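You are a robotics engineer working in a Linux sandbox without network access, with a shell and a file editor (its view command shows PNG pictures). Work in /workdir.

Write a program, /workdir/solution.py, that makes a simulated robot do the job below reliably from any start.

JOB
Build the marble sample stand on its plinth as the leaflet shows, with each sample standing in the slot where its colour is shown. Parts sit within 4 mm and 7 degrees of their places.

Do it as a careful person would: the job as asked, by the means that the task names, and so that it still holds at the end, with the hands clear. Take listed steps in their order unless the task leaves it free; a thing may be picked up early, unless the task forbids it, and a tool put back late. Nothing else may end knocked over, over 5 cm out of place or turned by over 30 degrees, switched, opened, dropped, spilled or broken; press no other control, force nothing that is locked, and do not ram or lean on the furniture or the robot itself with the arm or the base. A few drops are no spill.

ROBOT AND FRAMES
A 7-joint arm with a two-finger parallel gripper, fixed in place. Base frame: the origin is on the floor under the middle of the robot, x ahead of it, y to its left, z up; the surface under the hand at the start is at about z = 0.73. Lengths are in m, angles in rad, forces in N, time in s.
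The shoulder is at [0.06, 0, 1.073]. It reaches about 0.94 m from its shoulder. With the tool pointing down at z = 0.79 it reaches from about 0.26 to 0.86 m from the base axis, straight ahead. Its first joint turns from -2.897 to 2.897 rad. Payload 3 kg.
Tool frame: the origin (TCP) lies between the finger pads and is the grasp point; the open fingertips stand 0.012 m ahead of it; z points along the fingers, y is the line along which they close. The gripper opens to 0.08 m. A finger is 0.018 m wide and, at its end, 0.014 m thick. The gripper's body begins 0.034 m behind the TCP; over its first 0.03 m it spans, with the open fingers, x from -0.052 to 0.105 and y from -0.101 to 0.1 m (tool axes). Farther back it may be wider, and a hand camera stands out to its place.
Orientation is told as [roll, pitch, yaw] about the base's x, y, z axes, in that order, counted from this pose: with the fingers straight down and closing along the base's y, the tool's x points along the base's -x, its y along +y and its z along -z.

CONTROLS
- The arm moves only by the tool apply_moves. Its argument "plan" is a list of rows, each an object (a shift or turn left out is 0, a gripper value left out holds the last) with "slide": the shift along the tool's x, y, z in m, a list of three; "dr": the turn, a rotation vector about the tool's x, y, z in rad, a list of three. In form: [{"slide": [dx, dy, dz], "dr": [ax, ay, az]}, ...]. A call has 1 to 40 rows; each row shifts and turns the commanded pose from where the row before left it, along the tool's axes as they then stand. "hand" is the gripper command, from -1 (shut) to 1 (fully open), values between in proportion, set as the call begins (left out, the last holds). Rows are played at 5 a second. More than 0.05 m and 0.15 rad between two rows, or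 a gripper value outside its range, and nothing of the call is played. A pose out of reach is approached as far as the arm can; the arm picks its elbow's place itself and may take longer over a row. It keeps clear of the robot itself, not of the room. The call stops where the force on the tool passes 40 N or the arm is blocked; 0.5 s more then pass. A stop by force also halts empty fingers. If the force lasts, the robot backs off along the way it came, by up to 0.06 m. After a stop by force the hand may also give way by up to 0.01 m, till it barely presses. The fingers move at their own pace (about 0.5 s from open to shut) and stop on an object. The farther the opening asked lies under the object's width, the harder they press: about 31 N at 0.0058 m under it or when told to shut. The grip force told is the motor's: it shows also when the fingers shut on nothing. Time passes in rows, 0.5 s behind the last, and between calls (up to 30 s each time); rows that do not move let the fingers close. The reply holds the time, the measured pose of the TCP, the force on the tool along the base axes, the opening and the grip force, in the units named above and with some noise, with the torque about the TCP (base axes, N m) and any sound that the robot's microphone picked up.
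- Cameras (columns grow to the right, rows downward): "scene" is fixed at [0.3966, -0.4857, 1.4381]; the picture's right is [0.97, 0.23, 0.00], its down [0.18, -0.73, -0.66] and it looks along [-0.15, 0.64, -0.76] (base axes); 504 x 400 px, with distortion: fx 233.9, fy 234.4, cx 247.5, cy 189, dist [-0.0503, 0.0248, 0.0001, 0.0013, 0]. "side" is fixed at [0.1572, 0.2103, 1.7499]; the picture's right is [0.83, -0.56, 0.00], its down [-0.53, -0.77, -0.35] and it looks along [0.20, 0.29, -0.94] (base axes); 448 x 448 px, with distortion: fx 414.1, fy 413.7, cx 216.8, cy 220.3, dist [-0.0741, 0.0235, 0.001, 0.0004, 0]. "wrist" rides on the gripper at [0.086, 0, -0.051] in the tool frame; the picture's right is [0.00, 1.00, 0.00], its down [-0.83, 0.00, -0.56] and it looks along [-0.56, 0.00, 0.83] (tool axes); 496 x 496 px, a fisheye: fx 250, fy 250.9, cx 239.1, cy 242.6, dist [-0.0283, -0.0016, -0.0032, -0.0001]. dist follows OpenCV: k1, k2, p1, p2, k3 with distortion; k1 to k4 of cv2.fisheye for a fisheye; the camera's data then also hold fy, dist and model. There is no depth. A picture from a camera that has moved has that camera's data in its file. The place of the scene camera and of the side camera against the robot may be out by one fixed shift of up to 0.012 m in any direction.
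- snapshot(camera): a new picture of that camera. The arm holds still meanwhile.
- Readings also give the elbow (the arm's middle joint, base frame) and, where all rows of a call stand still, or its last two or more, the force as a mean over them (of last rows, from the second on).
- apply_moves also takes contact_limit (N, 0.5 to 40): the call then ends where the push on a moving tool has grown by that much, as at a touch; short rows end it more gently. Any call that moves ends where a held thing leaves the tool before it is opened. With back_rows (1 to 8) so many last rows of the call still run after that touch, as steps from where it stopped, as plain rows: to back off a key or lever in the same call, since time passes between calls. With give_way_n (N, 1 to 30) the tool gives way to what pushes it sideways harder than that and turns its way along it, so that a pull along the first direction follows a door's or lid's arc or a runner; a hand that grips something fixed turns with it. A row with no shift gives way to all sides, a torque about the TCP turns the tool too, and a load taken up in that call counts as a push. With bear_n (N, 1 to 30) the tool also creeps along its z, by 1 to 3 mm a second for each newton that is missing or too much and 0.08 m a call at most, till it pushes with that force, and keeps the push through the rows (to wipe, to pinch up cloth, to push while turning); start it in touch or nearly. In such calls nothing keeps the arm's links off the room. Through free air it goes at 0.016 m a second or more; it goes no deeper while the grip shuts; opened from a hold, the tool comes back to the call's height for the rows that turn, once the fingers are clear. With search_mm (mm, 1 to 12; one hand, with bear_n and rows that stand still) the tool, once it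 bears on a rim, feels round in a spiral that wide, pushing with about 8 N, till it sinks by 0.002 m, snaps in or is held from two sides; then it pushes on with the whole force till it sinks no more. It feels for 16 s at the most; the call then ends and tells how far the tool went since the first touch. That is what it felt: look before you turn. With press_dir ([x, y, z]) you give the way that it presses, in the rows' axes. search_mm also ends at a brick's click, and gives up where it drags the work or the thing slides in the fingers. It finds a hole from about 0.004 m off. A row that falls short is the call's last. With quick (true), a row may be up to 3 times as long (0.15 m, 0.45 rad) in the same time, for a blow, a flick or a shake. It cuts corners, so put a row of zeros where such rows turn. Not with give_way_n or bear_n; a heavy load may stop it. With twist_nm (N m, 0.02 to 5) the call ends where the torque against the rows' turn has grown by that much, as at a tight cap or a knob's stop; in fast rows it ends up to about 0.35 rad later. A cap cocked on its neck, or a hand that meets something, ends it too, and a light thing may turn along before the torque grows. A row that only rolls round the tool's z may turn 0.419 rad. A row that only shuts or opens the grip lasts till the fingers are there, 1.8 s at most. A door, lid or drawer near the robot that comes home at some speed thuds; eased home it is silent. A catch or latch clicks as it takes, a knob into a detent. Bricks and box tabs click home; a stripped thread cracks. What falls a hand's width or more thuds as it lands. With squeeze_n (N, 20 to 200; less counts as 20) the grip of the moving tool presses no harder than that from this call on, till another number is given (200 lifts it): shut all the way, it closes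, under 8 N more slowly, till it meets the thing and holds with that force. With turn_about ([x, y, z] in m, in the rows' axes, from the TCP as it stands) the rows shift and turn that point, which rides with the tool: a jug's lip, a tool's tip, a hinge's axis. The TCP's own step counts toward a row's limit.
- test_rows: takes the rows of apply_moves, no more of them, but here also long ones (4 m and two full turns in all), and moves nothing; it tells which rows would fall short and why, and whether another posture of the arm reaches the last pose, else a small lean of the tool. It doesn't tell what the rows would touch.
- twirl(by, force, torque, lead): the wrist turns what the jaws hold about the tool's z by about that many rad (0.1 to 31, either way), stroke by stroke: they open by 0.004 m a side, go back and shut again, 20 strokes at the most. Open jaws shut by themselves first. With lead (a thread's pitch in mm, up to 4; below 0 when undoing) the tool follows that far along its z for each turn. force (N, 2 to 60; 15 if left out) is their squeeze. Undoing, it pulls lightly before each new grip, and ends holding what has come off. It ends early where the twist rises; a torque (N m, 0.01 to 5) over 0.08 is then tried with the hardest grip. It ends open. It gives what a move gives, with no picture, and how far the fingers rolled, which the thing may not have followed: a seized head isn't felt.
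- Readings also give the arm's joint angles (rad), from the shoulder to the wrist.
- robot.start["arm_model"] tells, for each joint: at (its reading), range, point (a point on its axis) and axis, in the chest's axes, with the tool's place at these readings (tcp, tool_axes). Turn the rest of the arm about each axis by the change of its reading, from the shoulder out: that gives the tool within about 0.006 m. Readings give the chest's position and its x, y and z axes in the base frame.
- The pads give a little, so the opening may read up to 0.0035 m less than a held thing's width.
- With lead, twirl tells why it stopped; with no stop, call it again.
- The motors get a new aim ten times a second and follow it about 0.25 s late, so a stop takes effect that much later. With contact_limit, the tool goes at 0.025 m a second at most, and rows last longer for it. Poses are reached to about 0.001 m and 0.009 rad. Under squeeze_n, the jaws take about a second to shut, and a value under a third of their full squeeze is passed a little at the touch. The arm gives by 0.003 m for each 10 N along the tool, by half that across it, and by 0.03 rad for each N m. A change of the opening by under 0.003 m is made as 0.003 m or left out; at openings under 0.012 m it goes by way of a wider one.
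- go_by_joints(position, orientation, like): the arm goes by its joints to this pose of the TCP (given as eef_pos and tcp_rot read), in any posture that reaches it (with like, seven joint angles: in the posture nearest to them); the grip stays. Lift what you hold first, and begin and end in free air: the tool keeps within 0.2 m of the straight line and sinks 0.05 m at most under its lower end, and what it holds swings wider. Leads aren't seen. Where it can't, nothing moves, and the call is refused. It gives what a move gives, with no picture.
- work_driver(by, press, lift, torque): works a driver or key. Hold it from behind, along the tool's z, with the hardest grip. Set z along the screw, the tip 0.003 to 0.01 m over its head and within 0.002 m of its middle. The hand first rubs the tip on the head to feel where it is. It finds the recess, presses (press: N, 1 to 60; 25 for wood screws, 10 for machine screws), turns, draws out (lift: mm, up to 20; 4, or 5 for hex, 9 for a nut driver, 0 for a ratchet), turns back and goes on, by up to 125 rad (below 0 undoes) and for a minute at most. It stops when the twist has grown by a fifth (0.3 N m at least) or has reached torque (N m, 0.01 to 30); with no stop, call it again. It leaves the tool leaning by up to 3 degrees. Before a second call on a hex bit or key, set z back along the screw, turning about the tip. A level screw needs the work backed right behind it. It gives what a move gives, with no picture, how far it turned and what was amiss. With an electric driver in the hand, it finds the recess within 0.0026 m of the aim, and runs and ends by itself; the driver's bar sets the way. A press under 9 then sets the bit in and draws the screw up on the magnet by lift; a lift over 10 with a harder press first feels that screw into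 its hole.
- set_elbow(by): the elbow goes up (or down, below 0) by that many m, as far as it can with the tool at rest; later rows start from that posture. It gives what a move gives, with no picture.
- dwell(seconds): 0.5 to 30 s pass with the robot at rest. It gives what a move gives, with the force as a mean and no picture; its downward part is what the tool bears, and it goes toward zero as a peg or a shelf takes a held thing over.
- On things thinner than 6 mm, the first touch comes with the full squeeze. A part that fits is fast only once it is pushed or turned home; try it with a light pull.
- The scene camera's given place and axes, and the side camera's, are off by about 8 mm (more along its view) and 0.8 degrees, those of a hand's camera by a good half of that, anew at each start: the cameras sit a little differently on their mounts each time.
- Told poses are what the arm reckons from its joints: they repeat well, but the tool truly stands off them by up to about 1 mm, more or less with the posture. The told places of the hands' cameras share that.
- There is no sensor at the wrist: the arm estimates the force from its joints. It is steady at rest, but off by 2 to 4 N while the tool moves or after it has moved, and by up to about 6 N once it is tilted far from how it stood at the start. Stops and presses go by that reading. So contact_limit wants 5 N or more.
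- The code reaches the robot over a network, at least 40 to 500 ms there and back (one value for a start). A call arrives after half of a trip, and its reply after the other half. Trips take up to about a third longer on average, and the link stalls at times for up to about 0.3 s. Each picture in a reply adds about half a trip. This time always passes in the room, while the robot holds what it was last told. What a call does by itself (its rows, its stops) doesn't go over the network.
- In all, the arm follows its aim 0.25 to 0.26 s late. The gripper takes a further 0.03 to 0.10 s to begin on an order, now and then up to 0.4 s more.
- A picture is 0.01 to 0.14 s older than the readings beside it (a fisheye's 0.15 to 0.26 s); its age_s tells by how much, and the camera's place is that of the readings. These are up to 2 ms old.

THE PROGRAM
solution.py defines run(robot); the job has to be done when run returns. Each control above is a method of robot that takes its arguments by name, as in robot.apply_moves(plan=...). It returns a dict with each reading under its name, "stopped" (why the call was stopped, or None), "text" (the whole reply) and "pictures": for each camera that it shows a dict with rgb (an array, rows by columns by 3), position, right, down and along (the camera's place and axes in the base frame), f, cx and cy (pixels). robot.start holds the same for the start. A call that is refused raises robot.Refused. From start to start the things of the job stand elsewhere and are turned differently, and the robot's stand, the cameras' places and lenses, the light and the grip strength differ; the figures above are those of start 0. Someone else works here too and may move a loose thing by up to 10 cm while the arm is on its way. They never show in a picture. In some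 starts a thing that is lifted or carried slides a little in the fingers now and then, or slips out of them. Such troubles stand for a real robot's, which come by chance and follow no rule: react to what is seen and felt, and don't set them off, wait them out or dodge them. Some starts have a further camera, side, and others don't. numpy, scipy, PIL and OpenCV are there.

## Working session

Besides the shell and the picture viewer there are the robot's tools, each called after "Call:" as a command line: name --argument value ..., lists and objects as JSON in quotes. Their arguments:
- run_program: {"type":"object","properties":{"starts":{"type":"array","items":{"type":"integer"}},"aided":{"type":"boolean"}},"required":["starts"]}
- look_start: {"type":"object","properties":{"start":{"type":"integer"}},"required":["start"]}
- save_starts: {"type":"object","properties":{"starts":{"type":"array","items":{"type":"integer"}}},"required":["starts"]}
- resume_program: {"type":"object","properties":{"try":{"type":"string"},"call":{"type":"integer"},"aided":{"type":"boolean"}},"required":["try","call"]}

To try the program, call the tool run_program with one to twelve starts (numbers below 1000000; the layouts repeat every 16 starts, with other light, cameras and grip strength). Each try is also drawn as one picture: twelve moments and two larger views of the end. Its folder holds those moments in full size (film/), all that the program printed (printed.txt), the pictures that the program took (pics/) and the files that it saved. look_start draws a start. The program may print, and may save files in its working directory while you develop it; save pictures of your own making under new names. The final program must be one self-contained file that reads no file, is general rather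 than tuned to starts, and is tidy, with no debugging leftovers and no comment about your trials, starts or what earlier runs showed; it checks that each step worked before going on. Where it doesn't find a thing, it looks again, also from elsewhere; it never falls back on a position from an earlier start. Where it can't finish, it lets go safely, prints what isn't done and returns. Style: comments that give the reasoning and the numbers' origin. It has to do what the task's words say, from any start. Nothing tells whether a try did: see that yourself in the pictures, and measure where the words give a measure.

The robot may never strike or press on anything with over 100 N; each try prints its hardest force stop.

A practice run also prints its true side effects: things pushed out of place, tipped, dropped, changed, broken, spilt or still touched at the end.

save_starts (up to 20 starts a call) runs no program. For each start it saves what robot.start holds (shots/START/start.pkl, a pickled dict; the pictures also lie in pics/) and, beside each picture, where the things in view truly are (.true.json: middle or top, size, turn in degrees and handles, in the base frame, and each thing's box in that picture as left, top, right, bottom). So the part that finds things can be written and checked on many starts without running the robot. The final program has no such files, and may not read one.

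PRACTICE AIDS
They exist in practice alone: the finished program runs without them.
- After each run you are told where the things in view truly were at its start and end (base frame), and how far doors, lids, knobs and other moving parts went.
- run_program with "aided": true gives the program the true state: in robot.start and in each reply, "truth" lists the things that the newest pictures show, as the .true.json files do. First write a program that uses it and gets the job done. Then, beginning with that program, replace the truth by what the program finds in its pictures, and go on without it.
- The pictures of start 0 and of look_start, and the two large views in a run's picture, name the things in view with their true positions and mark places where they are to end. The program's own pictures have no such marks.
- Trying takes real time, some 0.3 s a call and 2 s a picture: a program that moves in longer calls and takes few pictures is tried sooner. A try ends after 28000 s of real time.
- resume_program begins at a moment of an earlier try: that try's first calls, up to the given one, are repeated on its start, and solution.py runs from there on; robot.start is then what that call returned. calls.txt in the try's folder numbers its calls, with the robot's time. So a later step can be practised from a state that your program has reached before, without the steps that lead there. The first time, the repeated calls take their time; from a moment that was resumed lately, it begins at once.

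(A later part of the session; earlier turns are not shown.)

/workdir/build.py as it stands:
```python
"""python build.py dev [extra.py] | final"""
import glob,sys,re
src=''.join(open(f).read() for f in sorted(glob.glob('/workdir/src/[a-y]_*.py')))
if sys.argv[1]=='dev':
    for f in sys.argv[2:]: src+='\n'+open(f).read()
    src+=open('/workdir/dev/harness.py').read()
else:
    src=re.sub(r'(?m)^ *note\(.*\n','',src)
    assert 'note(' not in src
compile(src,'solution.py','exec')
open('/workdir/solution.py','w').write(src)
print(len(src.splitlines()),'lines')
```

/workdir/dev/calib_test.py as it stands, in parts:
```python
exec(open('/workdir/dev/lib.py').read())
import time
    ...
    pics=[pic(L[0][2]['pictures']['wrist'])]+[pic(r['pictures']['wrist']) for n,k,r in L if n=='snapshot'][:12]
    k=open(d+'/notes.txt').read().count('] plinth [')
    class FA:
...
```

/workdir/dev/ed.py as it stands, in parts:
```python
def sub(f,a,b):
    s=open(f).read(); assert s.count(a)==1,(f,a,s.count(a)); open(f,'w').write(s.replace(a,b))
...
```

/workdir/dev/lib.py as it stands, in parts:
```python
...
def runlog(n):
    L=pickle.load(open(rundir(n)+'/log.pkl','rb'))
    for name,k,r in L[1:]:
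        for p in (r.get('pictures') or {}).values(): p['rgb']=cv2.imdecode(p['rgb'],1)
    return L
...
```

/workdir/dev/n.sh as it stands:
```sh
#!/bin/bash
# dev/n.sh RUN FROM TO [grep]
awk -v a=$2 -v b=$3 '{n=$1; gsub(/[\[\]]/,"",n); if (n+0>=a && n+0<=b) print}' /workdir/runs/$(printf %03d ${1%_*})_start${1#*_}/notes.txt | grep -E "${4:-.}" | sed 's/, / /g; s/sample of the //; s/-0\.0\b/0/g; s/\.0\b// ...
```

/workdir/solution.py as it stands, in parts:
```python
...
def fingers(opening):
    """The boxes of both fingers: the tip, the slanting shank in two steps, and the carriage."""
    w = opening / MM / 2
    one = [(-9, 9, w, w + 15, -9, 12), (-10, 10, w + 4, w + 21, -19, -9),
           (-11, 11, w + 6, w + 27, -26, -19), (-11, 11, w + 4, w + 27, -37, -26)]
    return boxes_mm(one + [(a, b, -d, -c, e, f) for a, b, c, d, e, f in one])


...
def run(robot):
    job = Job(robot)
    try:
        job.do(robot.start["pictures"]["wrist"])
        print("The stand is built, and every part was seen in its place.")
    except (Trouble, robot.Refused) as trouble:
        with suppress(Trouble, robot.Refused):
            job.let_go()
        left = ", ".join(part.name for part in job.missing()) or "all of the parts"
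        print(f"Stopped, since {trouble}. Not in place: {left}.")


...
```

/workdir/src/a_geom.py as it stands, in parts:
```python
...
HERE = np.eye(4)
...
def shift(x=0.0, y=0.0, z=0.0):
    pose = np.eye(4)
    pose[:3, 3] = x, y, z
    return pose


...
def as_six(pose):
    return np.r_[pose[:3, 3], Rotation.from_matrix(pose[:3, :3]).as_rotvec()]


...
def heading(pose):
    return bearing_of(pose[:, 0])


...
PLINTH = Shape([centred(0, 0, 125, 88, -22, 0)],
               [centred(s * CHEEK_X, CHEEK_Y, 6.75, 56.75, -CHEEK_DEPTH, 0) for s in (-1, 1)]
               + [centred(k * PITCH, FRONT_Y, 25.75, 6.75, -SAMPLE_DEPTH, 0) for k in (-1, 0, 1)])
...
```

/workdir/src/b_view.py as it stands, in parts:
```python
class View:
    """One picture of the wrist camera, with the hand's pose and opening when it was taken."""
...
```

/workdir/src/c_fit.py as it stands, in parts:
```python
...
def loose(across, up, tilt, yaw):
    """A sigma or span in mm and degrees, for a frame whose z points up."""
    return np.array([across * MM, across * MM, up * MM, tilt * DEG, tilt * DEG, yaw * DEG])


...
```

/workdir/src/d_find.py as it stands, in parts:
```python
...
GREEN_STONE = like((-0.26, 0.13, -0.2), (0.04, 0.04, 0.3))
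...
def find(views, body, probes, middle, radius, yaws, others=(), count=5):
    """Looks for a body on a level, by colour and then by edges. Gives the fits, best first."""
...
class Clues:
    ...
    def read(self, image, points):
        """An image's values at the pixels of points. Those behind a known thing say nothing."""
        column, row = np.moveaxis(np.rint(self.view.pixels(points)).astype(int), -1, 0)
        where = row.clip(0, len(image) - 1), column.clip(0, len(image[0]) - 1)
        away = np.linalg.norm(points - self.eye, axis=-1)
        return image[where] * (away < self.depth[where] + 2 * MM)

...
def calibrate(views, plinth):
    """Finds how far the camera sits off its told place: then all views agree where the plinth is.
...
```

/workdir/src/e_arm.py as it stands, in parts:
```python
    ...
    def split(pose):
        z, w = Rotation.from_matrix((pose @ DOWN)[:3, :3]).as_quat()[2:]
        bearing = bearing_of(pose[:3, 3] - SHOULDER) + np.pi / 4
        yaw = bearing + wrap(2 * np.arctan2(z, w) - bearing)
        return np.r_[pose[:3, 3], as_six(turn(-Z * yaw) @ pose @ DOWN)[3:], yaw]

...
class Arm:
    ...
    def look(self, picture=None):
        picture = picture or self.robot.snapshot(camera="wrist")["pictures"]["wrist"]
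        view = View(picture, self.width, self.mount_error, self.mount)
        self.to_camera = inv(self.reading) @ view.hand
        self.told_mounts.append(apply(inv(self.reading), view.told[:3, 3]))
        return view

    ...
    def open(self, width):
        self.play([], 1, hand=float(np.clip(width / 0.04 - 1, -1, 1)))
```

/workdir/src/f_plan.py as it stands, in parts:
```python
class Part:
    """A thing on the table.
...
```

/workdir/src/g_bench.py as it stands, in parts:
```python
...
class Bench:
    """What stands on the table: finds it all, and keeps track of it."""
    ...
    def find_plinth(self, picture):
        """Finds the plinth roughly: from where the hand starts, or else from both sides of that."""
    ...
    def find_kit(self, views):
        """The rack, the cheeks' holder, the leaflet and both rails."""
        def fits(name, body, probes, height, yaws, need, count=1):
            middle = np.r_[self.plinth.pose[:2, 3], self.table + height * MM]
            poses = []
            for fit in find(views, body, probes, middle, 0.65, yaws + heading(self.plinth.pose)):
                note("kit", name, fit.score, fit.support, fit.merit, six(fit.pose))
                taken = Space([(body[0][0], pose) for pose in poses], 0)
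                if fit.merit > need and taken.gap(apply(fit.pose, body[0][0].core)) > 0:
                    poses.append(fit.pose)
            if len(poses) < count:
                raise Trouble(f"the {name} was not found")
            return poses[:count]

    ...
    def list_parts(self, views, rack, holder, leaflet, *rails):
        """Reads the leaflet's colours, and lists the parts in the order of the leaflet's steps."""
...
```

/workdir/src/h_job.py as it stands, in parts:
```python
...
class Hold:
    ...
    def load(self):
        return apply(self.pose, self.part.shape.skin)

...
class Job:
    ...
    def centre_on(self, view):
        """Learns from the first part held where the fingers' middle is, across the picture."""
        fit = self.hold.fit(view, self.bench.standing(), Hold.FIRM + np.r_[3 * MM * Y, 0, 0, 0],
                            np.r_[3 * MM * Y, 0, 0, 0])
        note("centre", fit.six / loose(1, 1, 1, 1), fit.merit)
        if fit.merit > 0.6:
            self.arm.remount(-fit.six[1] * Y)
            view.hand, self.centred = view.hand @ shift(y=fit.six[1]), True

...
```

```bash
cd /workdir && for s in 169 55 162 100 172 173; do echo == $s; W=170 dev/n.sh 26_$s 0 9999 'centre \[|calib|TROUBLE|search|cpu|colours' | head -20; python dev/check.py 026_start$s 2>&1 | grep -v "slide.*+1 feel" | tail -4 | cut -c1-200; done
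```

```text
== 169
[16] calib 5 [3.13 9.65 -13.17 0.31 0.32 -0.92] [649.3 -5.35 752] 3.58
[16] calib 8 [2.45 8.75 -14.85 0.05 0.33 -0.82] [648.49 0.64 751.54] 0.97
[16] calib 8 [2.45 8.76 -14.85 0.05 0.33 -0.82] [648.91 0.33 752.36] 0.97
[16] colours [4 8 6 7 2 1 5 0 3] 0.14
[26] centre [-0.39 0.48 -0.08 0.42 -0.23 -0.17] 0.53
[28] centre [-0.52 0.46 0.18 0.36 -0.06 -0.17] 0.67
[164] TROUBLE left front row the arm was stopped on its way (stopped in row 10: the held thing left the tool; the commanded pose is now the measured one) stopped in row 1
[345] cpu 56.23
  File "/workdir/dev/check.py", line 6, in <module>
    for d in sorted(glob.glob('/workdir/runs/%03d_start*'%int(sys.argv[1])),key=lambda d:int(d.split('start')[-1])):
                                                          ~~~^^^^^^^^^^^^^
ValueError: invalid literal for int() with base 10: '026_start169'
== 55
[16] calib 6 [-0.08 2.53 -19.47 0.44 0.1 0.19] [506.38 491.21 752] 0.64
[16] calib 8 [0.18 0.95 -18.13 0.39 0.13 0.17] [494.67 492.33 754.24] 0.63
[16] calib 8 [0.18 0.95 -18.13 0.39 0.13 0.17] [494.59 492.76 752.29] 0.63
[32] colours [4 8 6 7 2 1 5 0 3] 0.15
[42] centre [-0.47 -0.35 -0.26 -0.24 -0.12 0.02] 0.53
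[44] centre [-0.42 -0.32 -0.26 -0.23 -0.14 0.01] 0.71
[345] cpu 67.55
  File "/workdir/dev/check.py", line 6, in <module>
    for d in sorted(glob.glob('/workdir/runs/%03d_start*'%int(sys.argv[1])),key=lambda d:int(d.split('start')[-1])):
                                                          ~~~^^^^^^^^^^^^^
ValueError: invalid literal for int() with base 10: '026_start55'
== 162
[16] calib 8 [1.31 1.82 -7.34 0.4 0.06 -0.51] [651.6 -52.53 752] 0.62
[16] calib 8 [1.31 1.83 -7.34 0.4 0.06 -0.51] [646.87 -50.01 752.57] 0.62
[16] calib 8 [1.31 1.83 -7.34 0.4 0.06 -0.51] [646.87 -50.01 752.57] 0.62
[16] colours [4 8 6 7 2 1 5 0 3] 0.18
[26] centre [-0.06 -0.03 0.16 -0.08 -0.24 0.08] 0.46
[28] centre [-0.02 -0.07 0.13 -0.1 -0.3 0.05] 0.57
[30] centre [-0.34 -0.04 0.22 -0.04 0.12 0.01] 0.58
[32] centre [-0.37 -0.04 0.23 -0.06 0.11 0] 0.58
[34] centre [-0.06 -0.05 0.19 -0.06 -0.26 -0.01] 0.6
[36] centre [-0.29 -0.04 0.21 -0.07 0.03 -0.03] 0.55
[41] centre [-0.28 -0.02 0.12 0.04 -0.43 -0.04] 0.55
[54] centre [-0.18 -0.04 0.03 -0.16 0.01 0.04] 0.49
[56] centre [-0.06 -0.04 0.01 -0.13 0.06 -0.01] 0.59
[58] centre [-0.05 -0.04 0.08 -0.13 0.14 -0.03] 0.65
[370] cpu 51.4
  File "/workdir/dev/check.py", line 6, in <module>
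    for d in sorted(glob.glob('/workdir/runs/%03d_start*'%int(sys.argv[1])),key=lambda d:int(d.split('start')[-1])):
                                                          ~~~^^^^^^^^^^^^^
ValueError: invalid literal for int() with base 10: '026_start162'
== 100
[16] calib 6 [-1.41 2.06 -10.14 -0.15 0.04 0.34] [650.38 1 752] 1.36
[16] calib 8 [-2 2.85 -12.86 -0.22 0.13 0.38] [647.41 -0.49 749.6] 0.63
[16] calib 8 [-2 2.85 -12.86 -0.22 0.13 0.38] [646.94 0 752.07] 0.63
[16] colours [4 8 6 7 2 1 5 0 3] 0.18
[26] centre [-0.45 0.22 -0.25 0.03 0.15 0.12] 0.46
[28] centre [-0.39 0.23 -0.51 -0.03 0.03 0.14] 0.57
[30] centre [-0.51 0.21 -0.35 -0.03 0 0.14] 0.62
[223] search
[341] cpu 40.92
  File "/workdir/dev/check.py", line 6, in <module>
    for d in sorted(glob.glob('/workdir/runs/%03d_start*'%int(sys.argv[1])),key=lambda d:int(d.split('start')[-1])):
                                                          ~~~^^^^^^^^^^^^^
ValueError: invalid literal for int() with base 10: '026_start100'
== 172
[18] calib 8 [-1.7 -0.49 3.12 -0.12 0.52 0.1] [423.22 561.45 752] 0.58
[18] calib 8 [-1.7 -0.5 3.12 -0.12 0.52 0.1] [422.45 564.61 752.15] 0.58
[18] calib 8 [-1.69 -0.49 3.12 -0.12 0.52 0.1] [422.45 564.61 752.15] 0.58
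[18] colours [4 8 6 7 2 1 5 0 3] 0.14
[28] centre [-0.4 0.56 0.36 -0.1 -0.42 0.14] 0.58
[30] centre [-0.27 0.6 0.27 -0.11 -0.46 0.11] 0.71
[350] cpu 42.95
  File "/workdir/dev/check.py", line 6, in <module>
    for d in sorted(glob.glob('/workdir/runs/%03d_start*'%int(sys.argv[1])),key=lambda d:int(d.split('start')[-1])):
                                                          ~~~^^^^^^^^^^^^^
ValueError: invalid literal for int() with base 10: '026_start172'
== 173
[16] calib 8 [-4.41 -2.56 1.04 -0.59 0.23 -0.17] [646.14 -98.03 752] 0.58
[16] calib 8 [-4.41 -2.56 1.03 -0.59 0.23 -0.17] [646.83 -99.58 752] 0.58
[16] calib 8 [-4.41 -2.56 1.03 -0.59 0.23 -0.17] [646.83 -99.58 752] 0.58
[16] colours [4 8 6 7 2 1 5 0 3] 0.17
[26] centre [-0.02 0.63 0.5 0.08 0.07 0.21] 0.64
[341] cpu 40.49
  File "/workdir/dev/check.py", line 6, in <module>
    for d in sorted(glob.glob('/workdir/runs/%03d_start*'%int(sys.argv[1])),key=lambda d:int(d.split('start')[-1])):
                                                          ~~~^^^^^^^^^^^^^
ValueError: invalid literal for int() with base 10: '026_start173'
```

```bash
cd /workdir && W=170 dev/n.sh 26_55 0 60 'kit|plinth \[' | head -50
```

```text
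[0] plinth [np.float64(0.66) np.float64(0.9) np.float64(0.49) np.float64(0.57)]
[16] kit rack 1.06 0.71 0.68 [209.6 648.91 748.6 0 0 -41.46]
[16] kit rack 0.77 0.47 0.46 [173 607.65 748.15 0 0 -41.38]
[16] kit rack 0.86 0.49 0.4 [153.28 698.39 749.37 0 0 -41.66]
[16] kit rack 0.63 0.46 0.43 [246.14 690.35 748.36 0 0 -41.52]
[16] kit rack 0.66 0.42 0.34 [88.08 757.46 748.91 0 0 -42.11]
[16] kit cheeks' holder 0.51 0.73 0.7 [755.05 426.52 754.49 0 0 -48.99]
[16] kit cheeks' holder 0.42 0.37 0.36 [718.05 395.56 753.63 0 0 -47.89]
[16] kit cheeks' holder 0.29 0.45 0.37 [772.18 441.91 757.34 0 0 -50.12]
[16] kit cheeks' holder 0.29 0.35 0.29 [711.79 476.35 754.51 0 0 -49.11]
[16] kit cheeks' holder 0.28 0.35 0.29 [688.78 379.7 753.44 0 0 -56.33]
[16] kit leaflet 0.78 0.83 0.82 [405.66 847.38 733.24 0 0 -44.03]
[16] kit leaflet 0.49 0.58 0.53 [306.37 945.27 731.98 0 0 -43.74]
[16] kit leaflet 0.57 0.48 0.44 [416.8 1064.79 732.76 0 0 -45.98]
[16] kit leaflet 0.49 0.44 0.41 [385.94 1051.35 734.48 0 0 -56.45]
[16] kit leaflet 0.49 0.41 0.31 [509.91 747.95 732.13 0 0 -44.19]
[16] kit rail 0.61 0.83 0.83 [496 211.36 754.52 0 0 -18.45]
[16] kit rail 0.52 0.83 0.83 [496 211.36 754.52 0 0 -18.45]
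[16] kit rail 0.48 0.83 0.83 [495.99 211.36 754.53 0 0 -18.45]
[16] kit rail 0.42 0.59 0.51 [437.13 231 754.76 0 0 -18.44]
[16] kit rail 0.46 0.61 0.45 [554.8 191.75 754.66 0 0 -18.43]
[32] kit rack 1.09 0.72 0.7 [209.84 649.06 748.52 0 0 -41.48]
[32] kit rack 0.79 0.45 0.45 [173.09 607.77 747.11 0 0 -41.5]
[32] kit rack 0.87 0.47 0.38 [152.64 699.5 748.73 0 0 -41.48]
[32] kit rack 0.65 0.45 0.43 [246.35 690.23 748.74 0 0 -41.53]
[32] kit rack 0.66 0.29 0.26 [128.98 800.18 748.55 0 0 -44.65]
[32] kit cheeks' holder 0.55 0.69 0.67 [755.66 427.46 754 0 0 -49.19]
[32] kit cheeks' holder 0.35 0.37 0.34 [764.95 440.89 754.69 0 0 -48.11]
[32] kit cheeks' holder 0.29 0.38 0.33 [712.62 477.44 753.96 0 0 -49.23]
[32] kit cheeks' holder 0.4 0.31 0.28 [726.09 402.04 754.8 0 0 -48.87]
[32] kit cheeks' holder 0.29 0.29 0.27 [691.26 417.25 754.19 0 0 -59.38]
[32] kit leaflet 0.75 0.85 0.83 [406.05 847.53 733.41 0 0 -44.15]
[32] kit leaflet 0.47 0.61 0.57 [285.4 967.8 731.78 0 0 -44.33]
[32] kit leaflet 0.5 0.4 0.34 [509.45 746.06 734.53 0 0 -44.15]
[32] kit leaflet 0.48 0.24 0.15 [944.17 598.48 734.67 0 0 -45.03]
[32] kit leaflet 0.48 0.23 0.15 [1008.78 537.53 733.14 0 0 -44.79]
[32] kit rail 0.61 0.9 0.86 [495.9 211.72 754.99 0 0 -18.41]
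[32] kit rail 0.47 0.9 0.89 [496.27 211.59 753.8 0 0 -18.46]
[32] kit rail 0.5 0.9 0.86 [495.9 211.73 755.01 0 0 -18.41]
[32] kit rail 0.48 0.88 0.75 [690.34 273.66 754.6 0 0 122.77]
[32] kit rail 0.44 0.64 0.55 [554.79 192.09 755.52 0 0 -18.4]
[44] follow plinth [-0.38 0.48 0.55 -0.04 -0.01 -0.02] 0.92 0.92 113
[46] follow plinth [-0.29 -0.06 0.02 -0.1 0 0.02] 0.91 0.91 109
[48] follow plinth [-0.11 0.08 0.01 0.12 0.05 0.05] 0.9 0.89 108
[53] follow plinth [0.19 -0.03 0.31 -0.12 -0.06 -0.04] 0.88 0.87 101
[56] follow plinth [-0.12 0.01 -0.21 -0.09 -0.05 0.02] 0.84 0.81 200
```

```bash
cd /workdir && cp -r src old/src_v8 && python - <<'E'
exec(open('dev/ed.py').read())
import inspect
print(open('dev/ed.py').read())
E
cat dev/lib.py | head -30; ls runs | wc -l; ls runs/*/log.pkl | wc -l
```

```text
def sub(f,a,b):
    s=open(f).read(); assert s.count(a)==1,(f,a,s.count(a)); open(f,'w').write(s.replace(a,b))
def cut(f,a,b,new):
    s=open(f).read(); i=s.index(a); j=s.index(b,i) if b else len(s); open(f,'w').write(s[:i]+new+s[j:])
G,V,C,D,A,P,B,J=['/workdir/src/%s.py'%n for n in 'a_geom b_view c_fit d_find e_arm f_plan g_bench h_job'.split()]

import glob,os,pickle,json,sys
_src=''.join(open(f).read() for f in sorted(glob.glob('/workdir/src/[a-y]_*.py')))
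exec(compile(_src,'src','exec'))
np.set_printoptions(suppress=True,linewidth=200,precision=3)
sys.path.insert(0,'/workdir')
def start(i): return pickle.load(open(f'/workdir/shots/{i}/start.pkl','rb'))
def truth(i):
    cwd=os.getcwd(); os.chdir('/workdir'); import truthtab; t=truthtab.things(i%16); os.chdir(cwd); return t
def tpose(t,z):
    return shift(t['centre'][0],t['centre'][1],z)@turn(Z*t['yaw']*DEG)
def mosaic(ims,cols,path,sc=1,rot=True):
    ims=[cv2.resize(np.ascontiguousarray((i[::-1,::-1] if rot else i).clip(0,255).astype(np.uint8)),None,fx=sc,fy=sc,interpolation=cv2.INTER_CUBIC) for i in ims]
    while len(ims)%cols: ims.append(np.zeros_like(ims[0]))
    cv2.imwrite(path,np.vstack([np.hstack(ims[r:r+cols]) for r in range(0,len(ims),cols)])[:,:,::-1])
def overlay(view,parts,others=(),sc=3,crop=True,pad=25,col=(0,255,255)):
    e=Edges(view,parts,others,3)
    im=cv2.resize(((view.rgb/255)**0.75*255).clip(0,255).astype(np.uint8),None,fx=sc,fy=sc,interpolation=cv2.INTER_CUBIC)
    m,miss=agreement(e.place,e.quality,np.zeros(len(e.place)),1.5)
    for p,q in zip(e.pixels,m):
        cv2.circle(im,tuple(np.rint(((p+.5)*sc-.5)*8).astype(int).tolist()),8,(0,255,0) if q>.4 else (255,255,0) if q>.15 else (255,0,0),-1,cv2.LINE_AA,3)
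    if crop and len(e.pixels):
        a=(e.pixels.min(0)-pad).clip(0).astype(int)*sc;b=(e.pixels.max(0)+pad).astype(int)*sc
        im=im[a[1]:b[1],a[0]:b[0]]
    return im[::-1,::-1]
def sheet(ims,path,W=1500):
    rows=[];row=[];w=0
    for i in ims:
        if row and w+i.shape[1]>W: rows.append(row);row=[];w=0
        row.append(i);w+=i.shape[1]+4
    rows.append(row);out=[]
102
101
```

```bash
cd /workdir && python - <<'E'
exec(open('dev/ed.py').read())
sub(J,"if fit.merit > 0.6:\n            self.arm.remount","if fit.merit > 0.45:\n            self.arm.remount")
sub(B,"""            poses = []
            for fit in find(views, body, probes, middle, 0.65, yaws + heading(self.plinth.pose)):
""","""            poses, yaws = [], yaws + heading(self.plinth.pose)
            # A long thing gives several candidates along itself, so many are tried for each.
            for fit in find(views, body, probes, middle, 0.65, yaws, count=8 * count):
""")
E
cat > dev/survey_test.py <<'E'
# survey offline on the logged pictures: calibration, kit, colours
exec(open('/workdir/dev/lib.py').read())
import time
cv2.setNumThreads(1)
N=[];note=lambda *a:N.append(a);six=lambda p:(as_six(p)/loose(1,1,1,1)).round(1)
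share=tuple(map(int,sys.argv[1].split('/')));seen=set();n=0
for d in sorted(glob.glob('/workdir/runs/0[12]*'))[::-1]:
    s=int(d.split('start')[-1])
    if s in seen or not os.path.exists(d+'/notes.txt') or '] calib' not in open(d+'/notes.txt').read(): continue
    seen.add(s);n+=1
    if n%share[1]!=share[0]: continue
    L=pickle.load(open(d+'/log.pkl','rb'))
    def pic(p):
        p=dict(p)
        if p['rgb'].ndim<3: p['rgb']=cv2.imdecode(p['rgb'],1)
        return p
    pics=[pic(L[0][2]['pictures']['wrist'])]+[pic(r['pictures']['wrist']) for m,k,r in L[:60] if m=='snapshot'][:12]
    k=open(d+'/notes.txt').read().count('] plinth [')
    class FA:
        def look(s,p=None):
            v=View(p or pics[s.i],.08,HERE);s.i+=1;return v
        def go(s,*a,**k):pass
    a=FA();a.i=0;a.pose=shift(*L[0][2]['eef_pos']);b=Bench(a);del N[:];t=time.time()
    try:
        rough=b.find_plinth(pics[0]);a.i=k
        vs=[b.look() for _ in range(8)]
        e,p=calibrate(vs,rough);b.table=p[2,3]-.022;b.plinth=Part('plinth',PLINTH,p,GREEN_STONE)
        kit=b.find_kit(vs[:3]);b.list_parts(vs[:3],*kit)
        out=[]
        for nm,ps in (('rack',kit[:1]),("cheeks' holder",kit[1:2]),('leaflet',kit[2:3]),('rail',kit[3:])):
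            F=[x for x in N if x[0]=='kit' and x[1]==nm];sc=sorted([x[2] for x in F])[::-1]
            near=lambda x,p:np.linalg.norm(x[5][:3]-p[:3,3]*1000)<6
            for p in ps:
                m=[x for x in F if near(x,p)];out.append('%s %.2f#%d'%(nm[:4],m[0][4],min(sc.index(x[2]) for x in m)))
            rest=[x[4] for x in F if not any(near(x,p) for p in ps)];out.append('(%.2f)'%max(rest+[0]))
        T=[t for t in L[0][2].get('truth',[]) if 'rail' in t['name']]
        err=[min(np.linalg.norm(np.array(t['centre'][:2])-p[:2,3]) for p in kit[3:])*1000 for t in T]
        c=[x for x in N if x[0]=='colours'][0]
        print(s,' '.join(out),np.round(err,0),''.join(map(str,c[1])),'%.2f %.0fs'%(c[2],time.time()-t),flush=True)
    except Trouble as e: print(s,'TROUBLE',e,flush=True)
E
(python dev/survey_test.py 0/2 > /tmp/s0.txt 2>&1 &) ; timeout 560 python dev/survey_test.py 1/2 > /tmp/s1.txt 2>&1; sleep 15; cat /tmp/s0.txt /tmp/s1.txt | sort -n | cut -c1-170
```

```text
55 rack 0.68#0 (0.46) chee 0.70#0 (0.36) leaf 0.82#0 (0.53) rail 0.83#0 rail 0.80#5 (0.51) [1. 1.] 486721503 0.16 34s
100 rack 0.68#0 (0.48) chee 0.71#0 (0.44) leaf 0.82#0 (0.44) rail 0.89#1 rail 0.84#0 (0.61) [2. 2.] 486721503 0.18 35s
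122 rack 0.67#0 (0.43) chee 0.59#0 (0.37) leaf 0.79#0 (0.37) rail 0.85#0 rail 0.78#1 (0.50) [1. 2.] 486721503 0.18 35s
123 rack 0.64#0 (0.42) chee 0.57#0 (0.34) leaf 0.76#0 (0.39) rail 0.86#0 rail 0.70#1 (0.54) [1. 0.] 486721503 0.15 36s
125 rack 0.59#0 (0.41) chee 0.57#0 (0.31) leaf 0.75#0 (0.37) rail 0.87#0 rail 0.82#1 (0.50) [2. 2.] 486721503 0.16 35s
126 rack 0.68#0 (0.41) chee 0.61#0 (0.41) leaf 0.81#0 (0.41) rail 0.86#0 rail 0.75#1 (0.53) [1. 1.] 486721503 0.13 34s
127 rack 0.61#0 (0.45) chee 0.66#0 (0.33) leaf 0.79#0 (0.51) rail 0.73#1 rail 0.71#0 (0.53) [2. 2.] 486721503 0.17 36s
128 rack 0.70#0 (0.47) chee 0.74#0 (0.42) leaf 0.83#0 (0.35) rail 0.86#0 rail 0.83#1 (0.68) [1. 1.] 486721503 0.13 34s
129 rack 0.69#0 (0.46) chee 0.70#0 (0.42) leaf 0.77#0 (0.41) rail 0.90#1 rail 0.76#0 (0.73) [1. 1.] 486721503 0.17 35s
144 rack 0.67#0 (0.46) chee 0.71#0 (0.33) leaf 0.79#0 (0.32) rail 0.80#1 rail 0.80#0 (0.66) [1. 2.] 486721503 0.13 34s
145 rack 0.68#0 (0.44) chee 0.69#0 (0.35) leaf 0.76#0 (0.38) rail 0.90#0 rail 0.76#1 (0.75) [2. 2.] 486721503 0.18 36s
146 rack 0.61#0 (0.43) chee 0.56#0 (0.37) leaf 0.78#0 (0.51) rail 0.84#0 rail 0.74#2 (0.59) [1. 1.] 486721503 0.17 34s
147 rack 0.65#0 (0.44) chee 0.67#0 (0.41) leaf 0.80#0 (0.35) rail 0.92#0 rail 0.80#1 (0.54) [1. 0.] 486721503 0.17 36s
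148 rack 0.60#0 (0.44) chee 0.63#0 (0.33) leaf 0.77#0 (0.49) rail 0.89#1 rail 0.83#0 (0.58) [1. 1.] 486721503 0.17 35s
149 rack 0.69#0 (0.40) chee 0.55#0 (0.29) leaf 0.79#0 (0.49) rail 0.83#1 rail 0.74#0 (0.59) [1. 1.] 486721503 0.16 34s
150 rack 0.67#0 (0.46) chee 0.72#0 (0.43) leaf 0.80#0 (0.57) rail 0.92#0 rail 0.75#2 (0.64) [1. 2.] 486721503 0.16 36s
151 rack 0.68#0 (0.43) chee 0.63#0 (0.42) leaf 0.81#0 (0.33) rail 0.78#1 rail 0.74#0 (0.49) [1. 0.] 486721503 0.16 35s
160 rack 0.70#0 (0.43) chee 0.66#0 (0.38) leaf 0.83#0 (0.34) rail 0.84#1 rail 0.77#0 (0.67) [2. 2.] 486721503 0.14 34s
161 rack 0.69#0 (0.46) chee 0.71#0 (0.39) leaf 0.77#0 (0.40) rail 0.89#1 rail 0.81#0 (0.76) [1. 1.] 486721503 0.16 35s
162 rack 0.62#0 (0.45) chee 0.60#0 (0.34) leaf 0.78#0 (0.39) rail 0.84#0 rail 0.81#3 (0.55) [1. 2.] 486721503 0.18 34s
163 rack 0.69#0 (0.46) chee 0.71#0 (0.43) leaf 0.83#0 (0.38) rail 0.94#0 rail 0.82#1 (0.55) [1. 0.] 486721503 0.16 36s
164 rack 0.65#0 (0.46) chee 0.70#0 (0.32) leaf 0.78#0 (0.55) rail 0.92#1 rail 0.85#0 (0.59) [1. 1.] 486721503 0.18 35s
165 rack 0.71#0 (0.41) chee 0.64#0 (0.36) leaf 0.80#0 (0.40) rail 0.81#2 rail 0.76#0 (0.61) [1. 0.] 486721503 0.17 34s
166 rack 0.66#0 (0.46) chee 0.72#0 (0.43) leaf 0.79#0 (0.39) rail 0.92#0 rail 0.73#2 (0.63) [1. 2.] 486721503 0.17 35s
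167 rack 0.66#0 (0.43) chee 0.69#0 (0.35) leaf 0.79#0 (0.58) rail 0.78#1 rail 0.70#0 (0.47) [1. 2.] 486721503 0.18 34s
168 rack 0.67#0 (0.42) chee 0.69#0 (0.39) leaf 0.77#0 (0.39) rail 0.88#0 rail 0.75#1 (0.51) [1. 1.] 486721503 0.14 35s
169 rack 0.63#0 (0.46) chee 0.65#0 (0.36) leaf 0.80#0 (0.43) rail 0.81#1 rail 0.72#0 (0.66) [1. 2.] 486721503 0.14 34s
170 rack 0.66#0 (0.45) chee 0.66#0 (0.39) leaf 0.79#0 (0.51) rail 0.85#0 rail 0.81#1 (0.52) [1. 1.] 486721503 0.18 36s
171 rack 0.72#0 (0.43) chee 0.58#0 (0.31) leaf 0.81#0 (0.41) rail 0.88#0 rail 0.73#1 (0.56) [1. 1.] 486721503 0.15 35s
172 rack 0.68#0 (0.46) chee 0.62#0 (0.37) leaf 0.80#0 (0.36) rail 0.89#1 rail 0.83#0 (0.55) [0. 0.] 486721503 0.14 36s
173 rack 0.69#0 (0.46) chee 0.67#0 (0.41) leaf 0.81#0 (0.43) rail 0.86#0 rail 0.83#1 (0.54) [1. 2.] 486721503 0.17 36s
```

```bash
cd /workdir && sed -e "s|if n%share\[1\]!=share\[0\]: continue|if s not in (161,145,129,128,160): continue|" -e "s|^        c=\[x for x in N if x\[0\]=='colours'\]\[0\]|        print([(round(float(x[2]),2),round(float(x[4]),2),x[5][[0,1,2,5]].tolist()) for x in N if x[0]=='kit' and x[1]=='rail' and x[4]>.62]);c=[x for x in N if x[0]=='colours'][0]|" dev/survey_test.py > /tmp/st.py && python /tmp/st.py 0/1 | cut -c1-700
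```

```text
[(0.49, 0.89, [420.7, -282.7, 754.6, -11.5]), (0.38, 0.89, [420.7, -282.7, 754.6, -11.5]), (0.51, 0.81, [604.6, -364.6, 754.1, 89.3]), (0.42, 0.81, [604.6, -364.6, 754.1, 89.3]), (0.38, 0.76, [604.6, -364.6, 754.1, 89.3]), (0.31, 0.76, [360.1, -270.3, 754.6, -11.6])]
161 rack 0.69#0 (0.46) chee 0.71#0 (0.39) leaf 0.77#0 (0.40) rail 0.89#1 rail 0.81#0 (0.76) [1. 1.] 486721503 0.16 37s
[(0.54, 0.84, [465.4, 212.5, 754.4, 4.3]), (0.44, 0.84, [465.4, 212.5, 754.4, 4.3]), (0.4, 0.84, [465.4, 212.5, 754.4, 4.3]), (0.6, 0.77, [603.1, 311.2, 754.0, 118.6]), (0.46, 0.76, [603.1, 311.2, 754.0, 118.6]), (0.38, 0.67, [403.6, 207.9, 754.6, 4.3]), (0.31, 0.64, [403.6, 207.8, 753.6, 4.3])]
160 rack 0.70#0 (0.43) chee 0.66#0 (0.38) leaf 0.83#0 (0.34) rail 0.84#1 rail 0.77#0 (0.67) [2. 2.] 486721503 0.14 33s
[(0.59, 0.9, [421.1, -283.5, 754.5, -11.6]), (0.48, 0.9, [421.1, -283.5, 754.5, -11.6]), (0.58, 0.76, [605.1, -365.7, 754.2, 89.3]), (0.47, 0.76, [605.1, -365.7, 754.2, 89.3]), (0.45, 0.76, [605.1, -365.7, 754.2, 89.3]), (0.4, 0.75, [360.5, -271.0, 754.6, -11.7])]
145 rack 0.68#0 (0.44) chee 0.69#0 (0.35) leaf 0.76#0 (0.38) rail 0.90#0 rail 0.76#1 (0.75) [2. 2.] 486721503 0.18 35s
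[(0.52, 0.9, [420.5, -282.9, 754.1, -11.6]), (0.41, 0.9, [420.5, -282.9, 754.1, -11.6]), (0.55, 0.76, [604.7, -364.9, 753.7, 89.3]), (0.44, 0.77, [604.7, -364.9, 753.7, 89.3]), (0.44, 0.76, [604.7, -364.9, 753.7, 89.3]), (0.34, 0.73, [359.8, -270.5, 754.1, -11.6])]
129 rack 0.69#0 (0.46) chee 0.70#0 (0.42) leaf 0.77#0 (0.41) rail 0.90#1 rail 0.76#0 (0.73) [1. 1.] 486721503 0.17 35s
[(0.58, 0.86, [604.0, 312.0, 754.7, 118.6]), (0.45, 0.86, [604.0, 312.0, 754.7, 118.6]), (0.54, 0.83, [466.2, 213.4, 754.9, 4.3]), (0.44, 0.83, [466.2, 213.4, 754.9, 4.3]), (0.41, 0.83, [466.2, 213.4, 754.9, 4.3]), (0.39, 0.68, [404.3, 208.9, 755.1, 4.2]), (0.31, 0.64, [404.3, 208.8, 754.8, 4.2])]
128 rack 0.70#0 (0.47) chee 0.74#0 (0.42) leaf 0.83#0 (0.35) rail 0.86#0 rail 0.83#1 (0.68) [1. 1.] 486721503 0.13 36s
```

```bash
cd /workdir && python - <<'E'
exec(open('dev/ed.py').read())
sub(J,"""    except (Trouble, robot.Refused) as trouble:
        with suppress(Trouble, robot.Refused):
""","""    except Exception as trouble:
        # Whatever the cause, nothing is left hanging in the fingers.
        with suppress(Trouble, robot.Refused):
""")
E
grep -n '.\{101,\}' src/*.py | grep -v 'note('; python build.py final && python -m pyflakes solution.py 2>&1 | head; grep -n -i 'trial\|start [0-9]\|earlier run\|debug\|truth\|open(\|pickle\|TODO' solution.py; grep -n '#' solution.py | wc -l
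```

```text
1997 lines
python3.13: No module named pyflakes
1002:    def open(self, width):
1700:            self.arm.open(opening)
1760:        arm.open(0)
1874:        self.arm.open(hold.grip.release)
1920:            arm.open(arm.width + 6 * MM)
111
```

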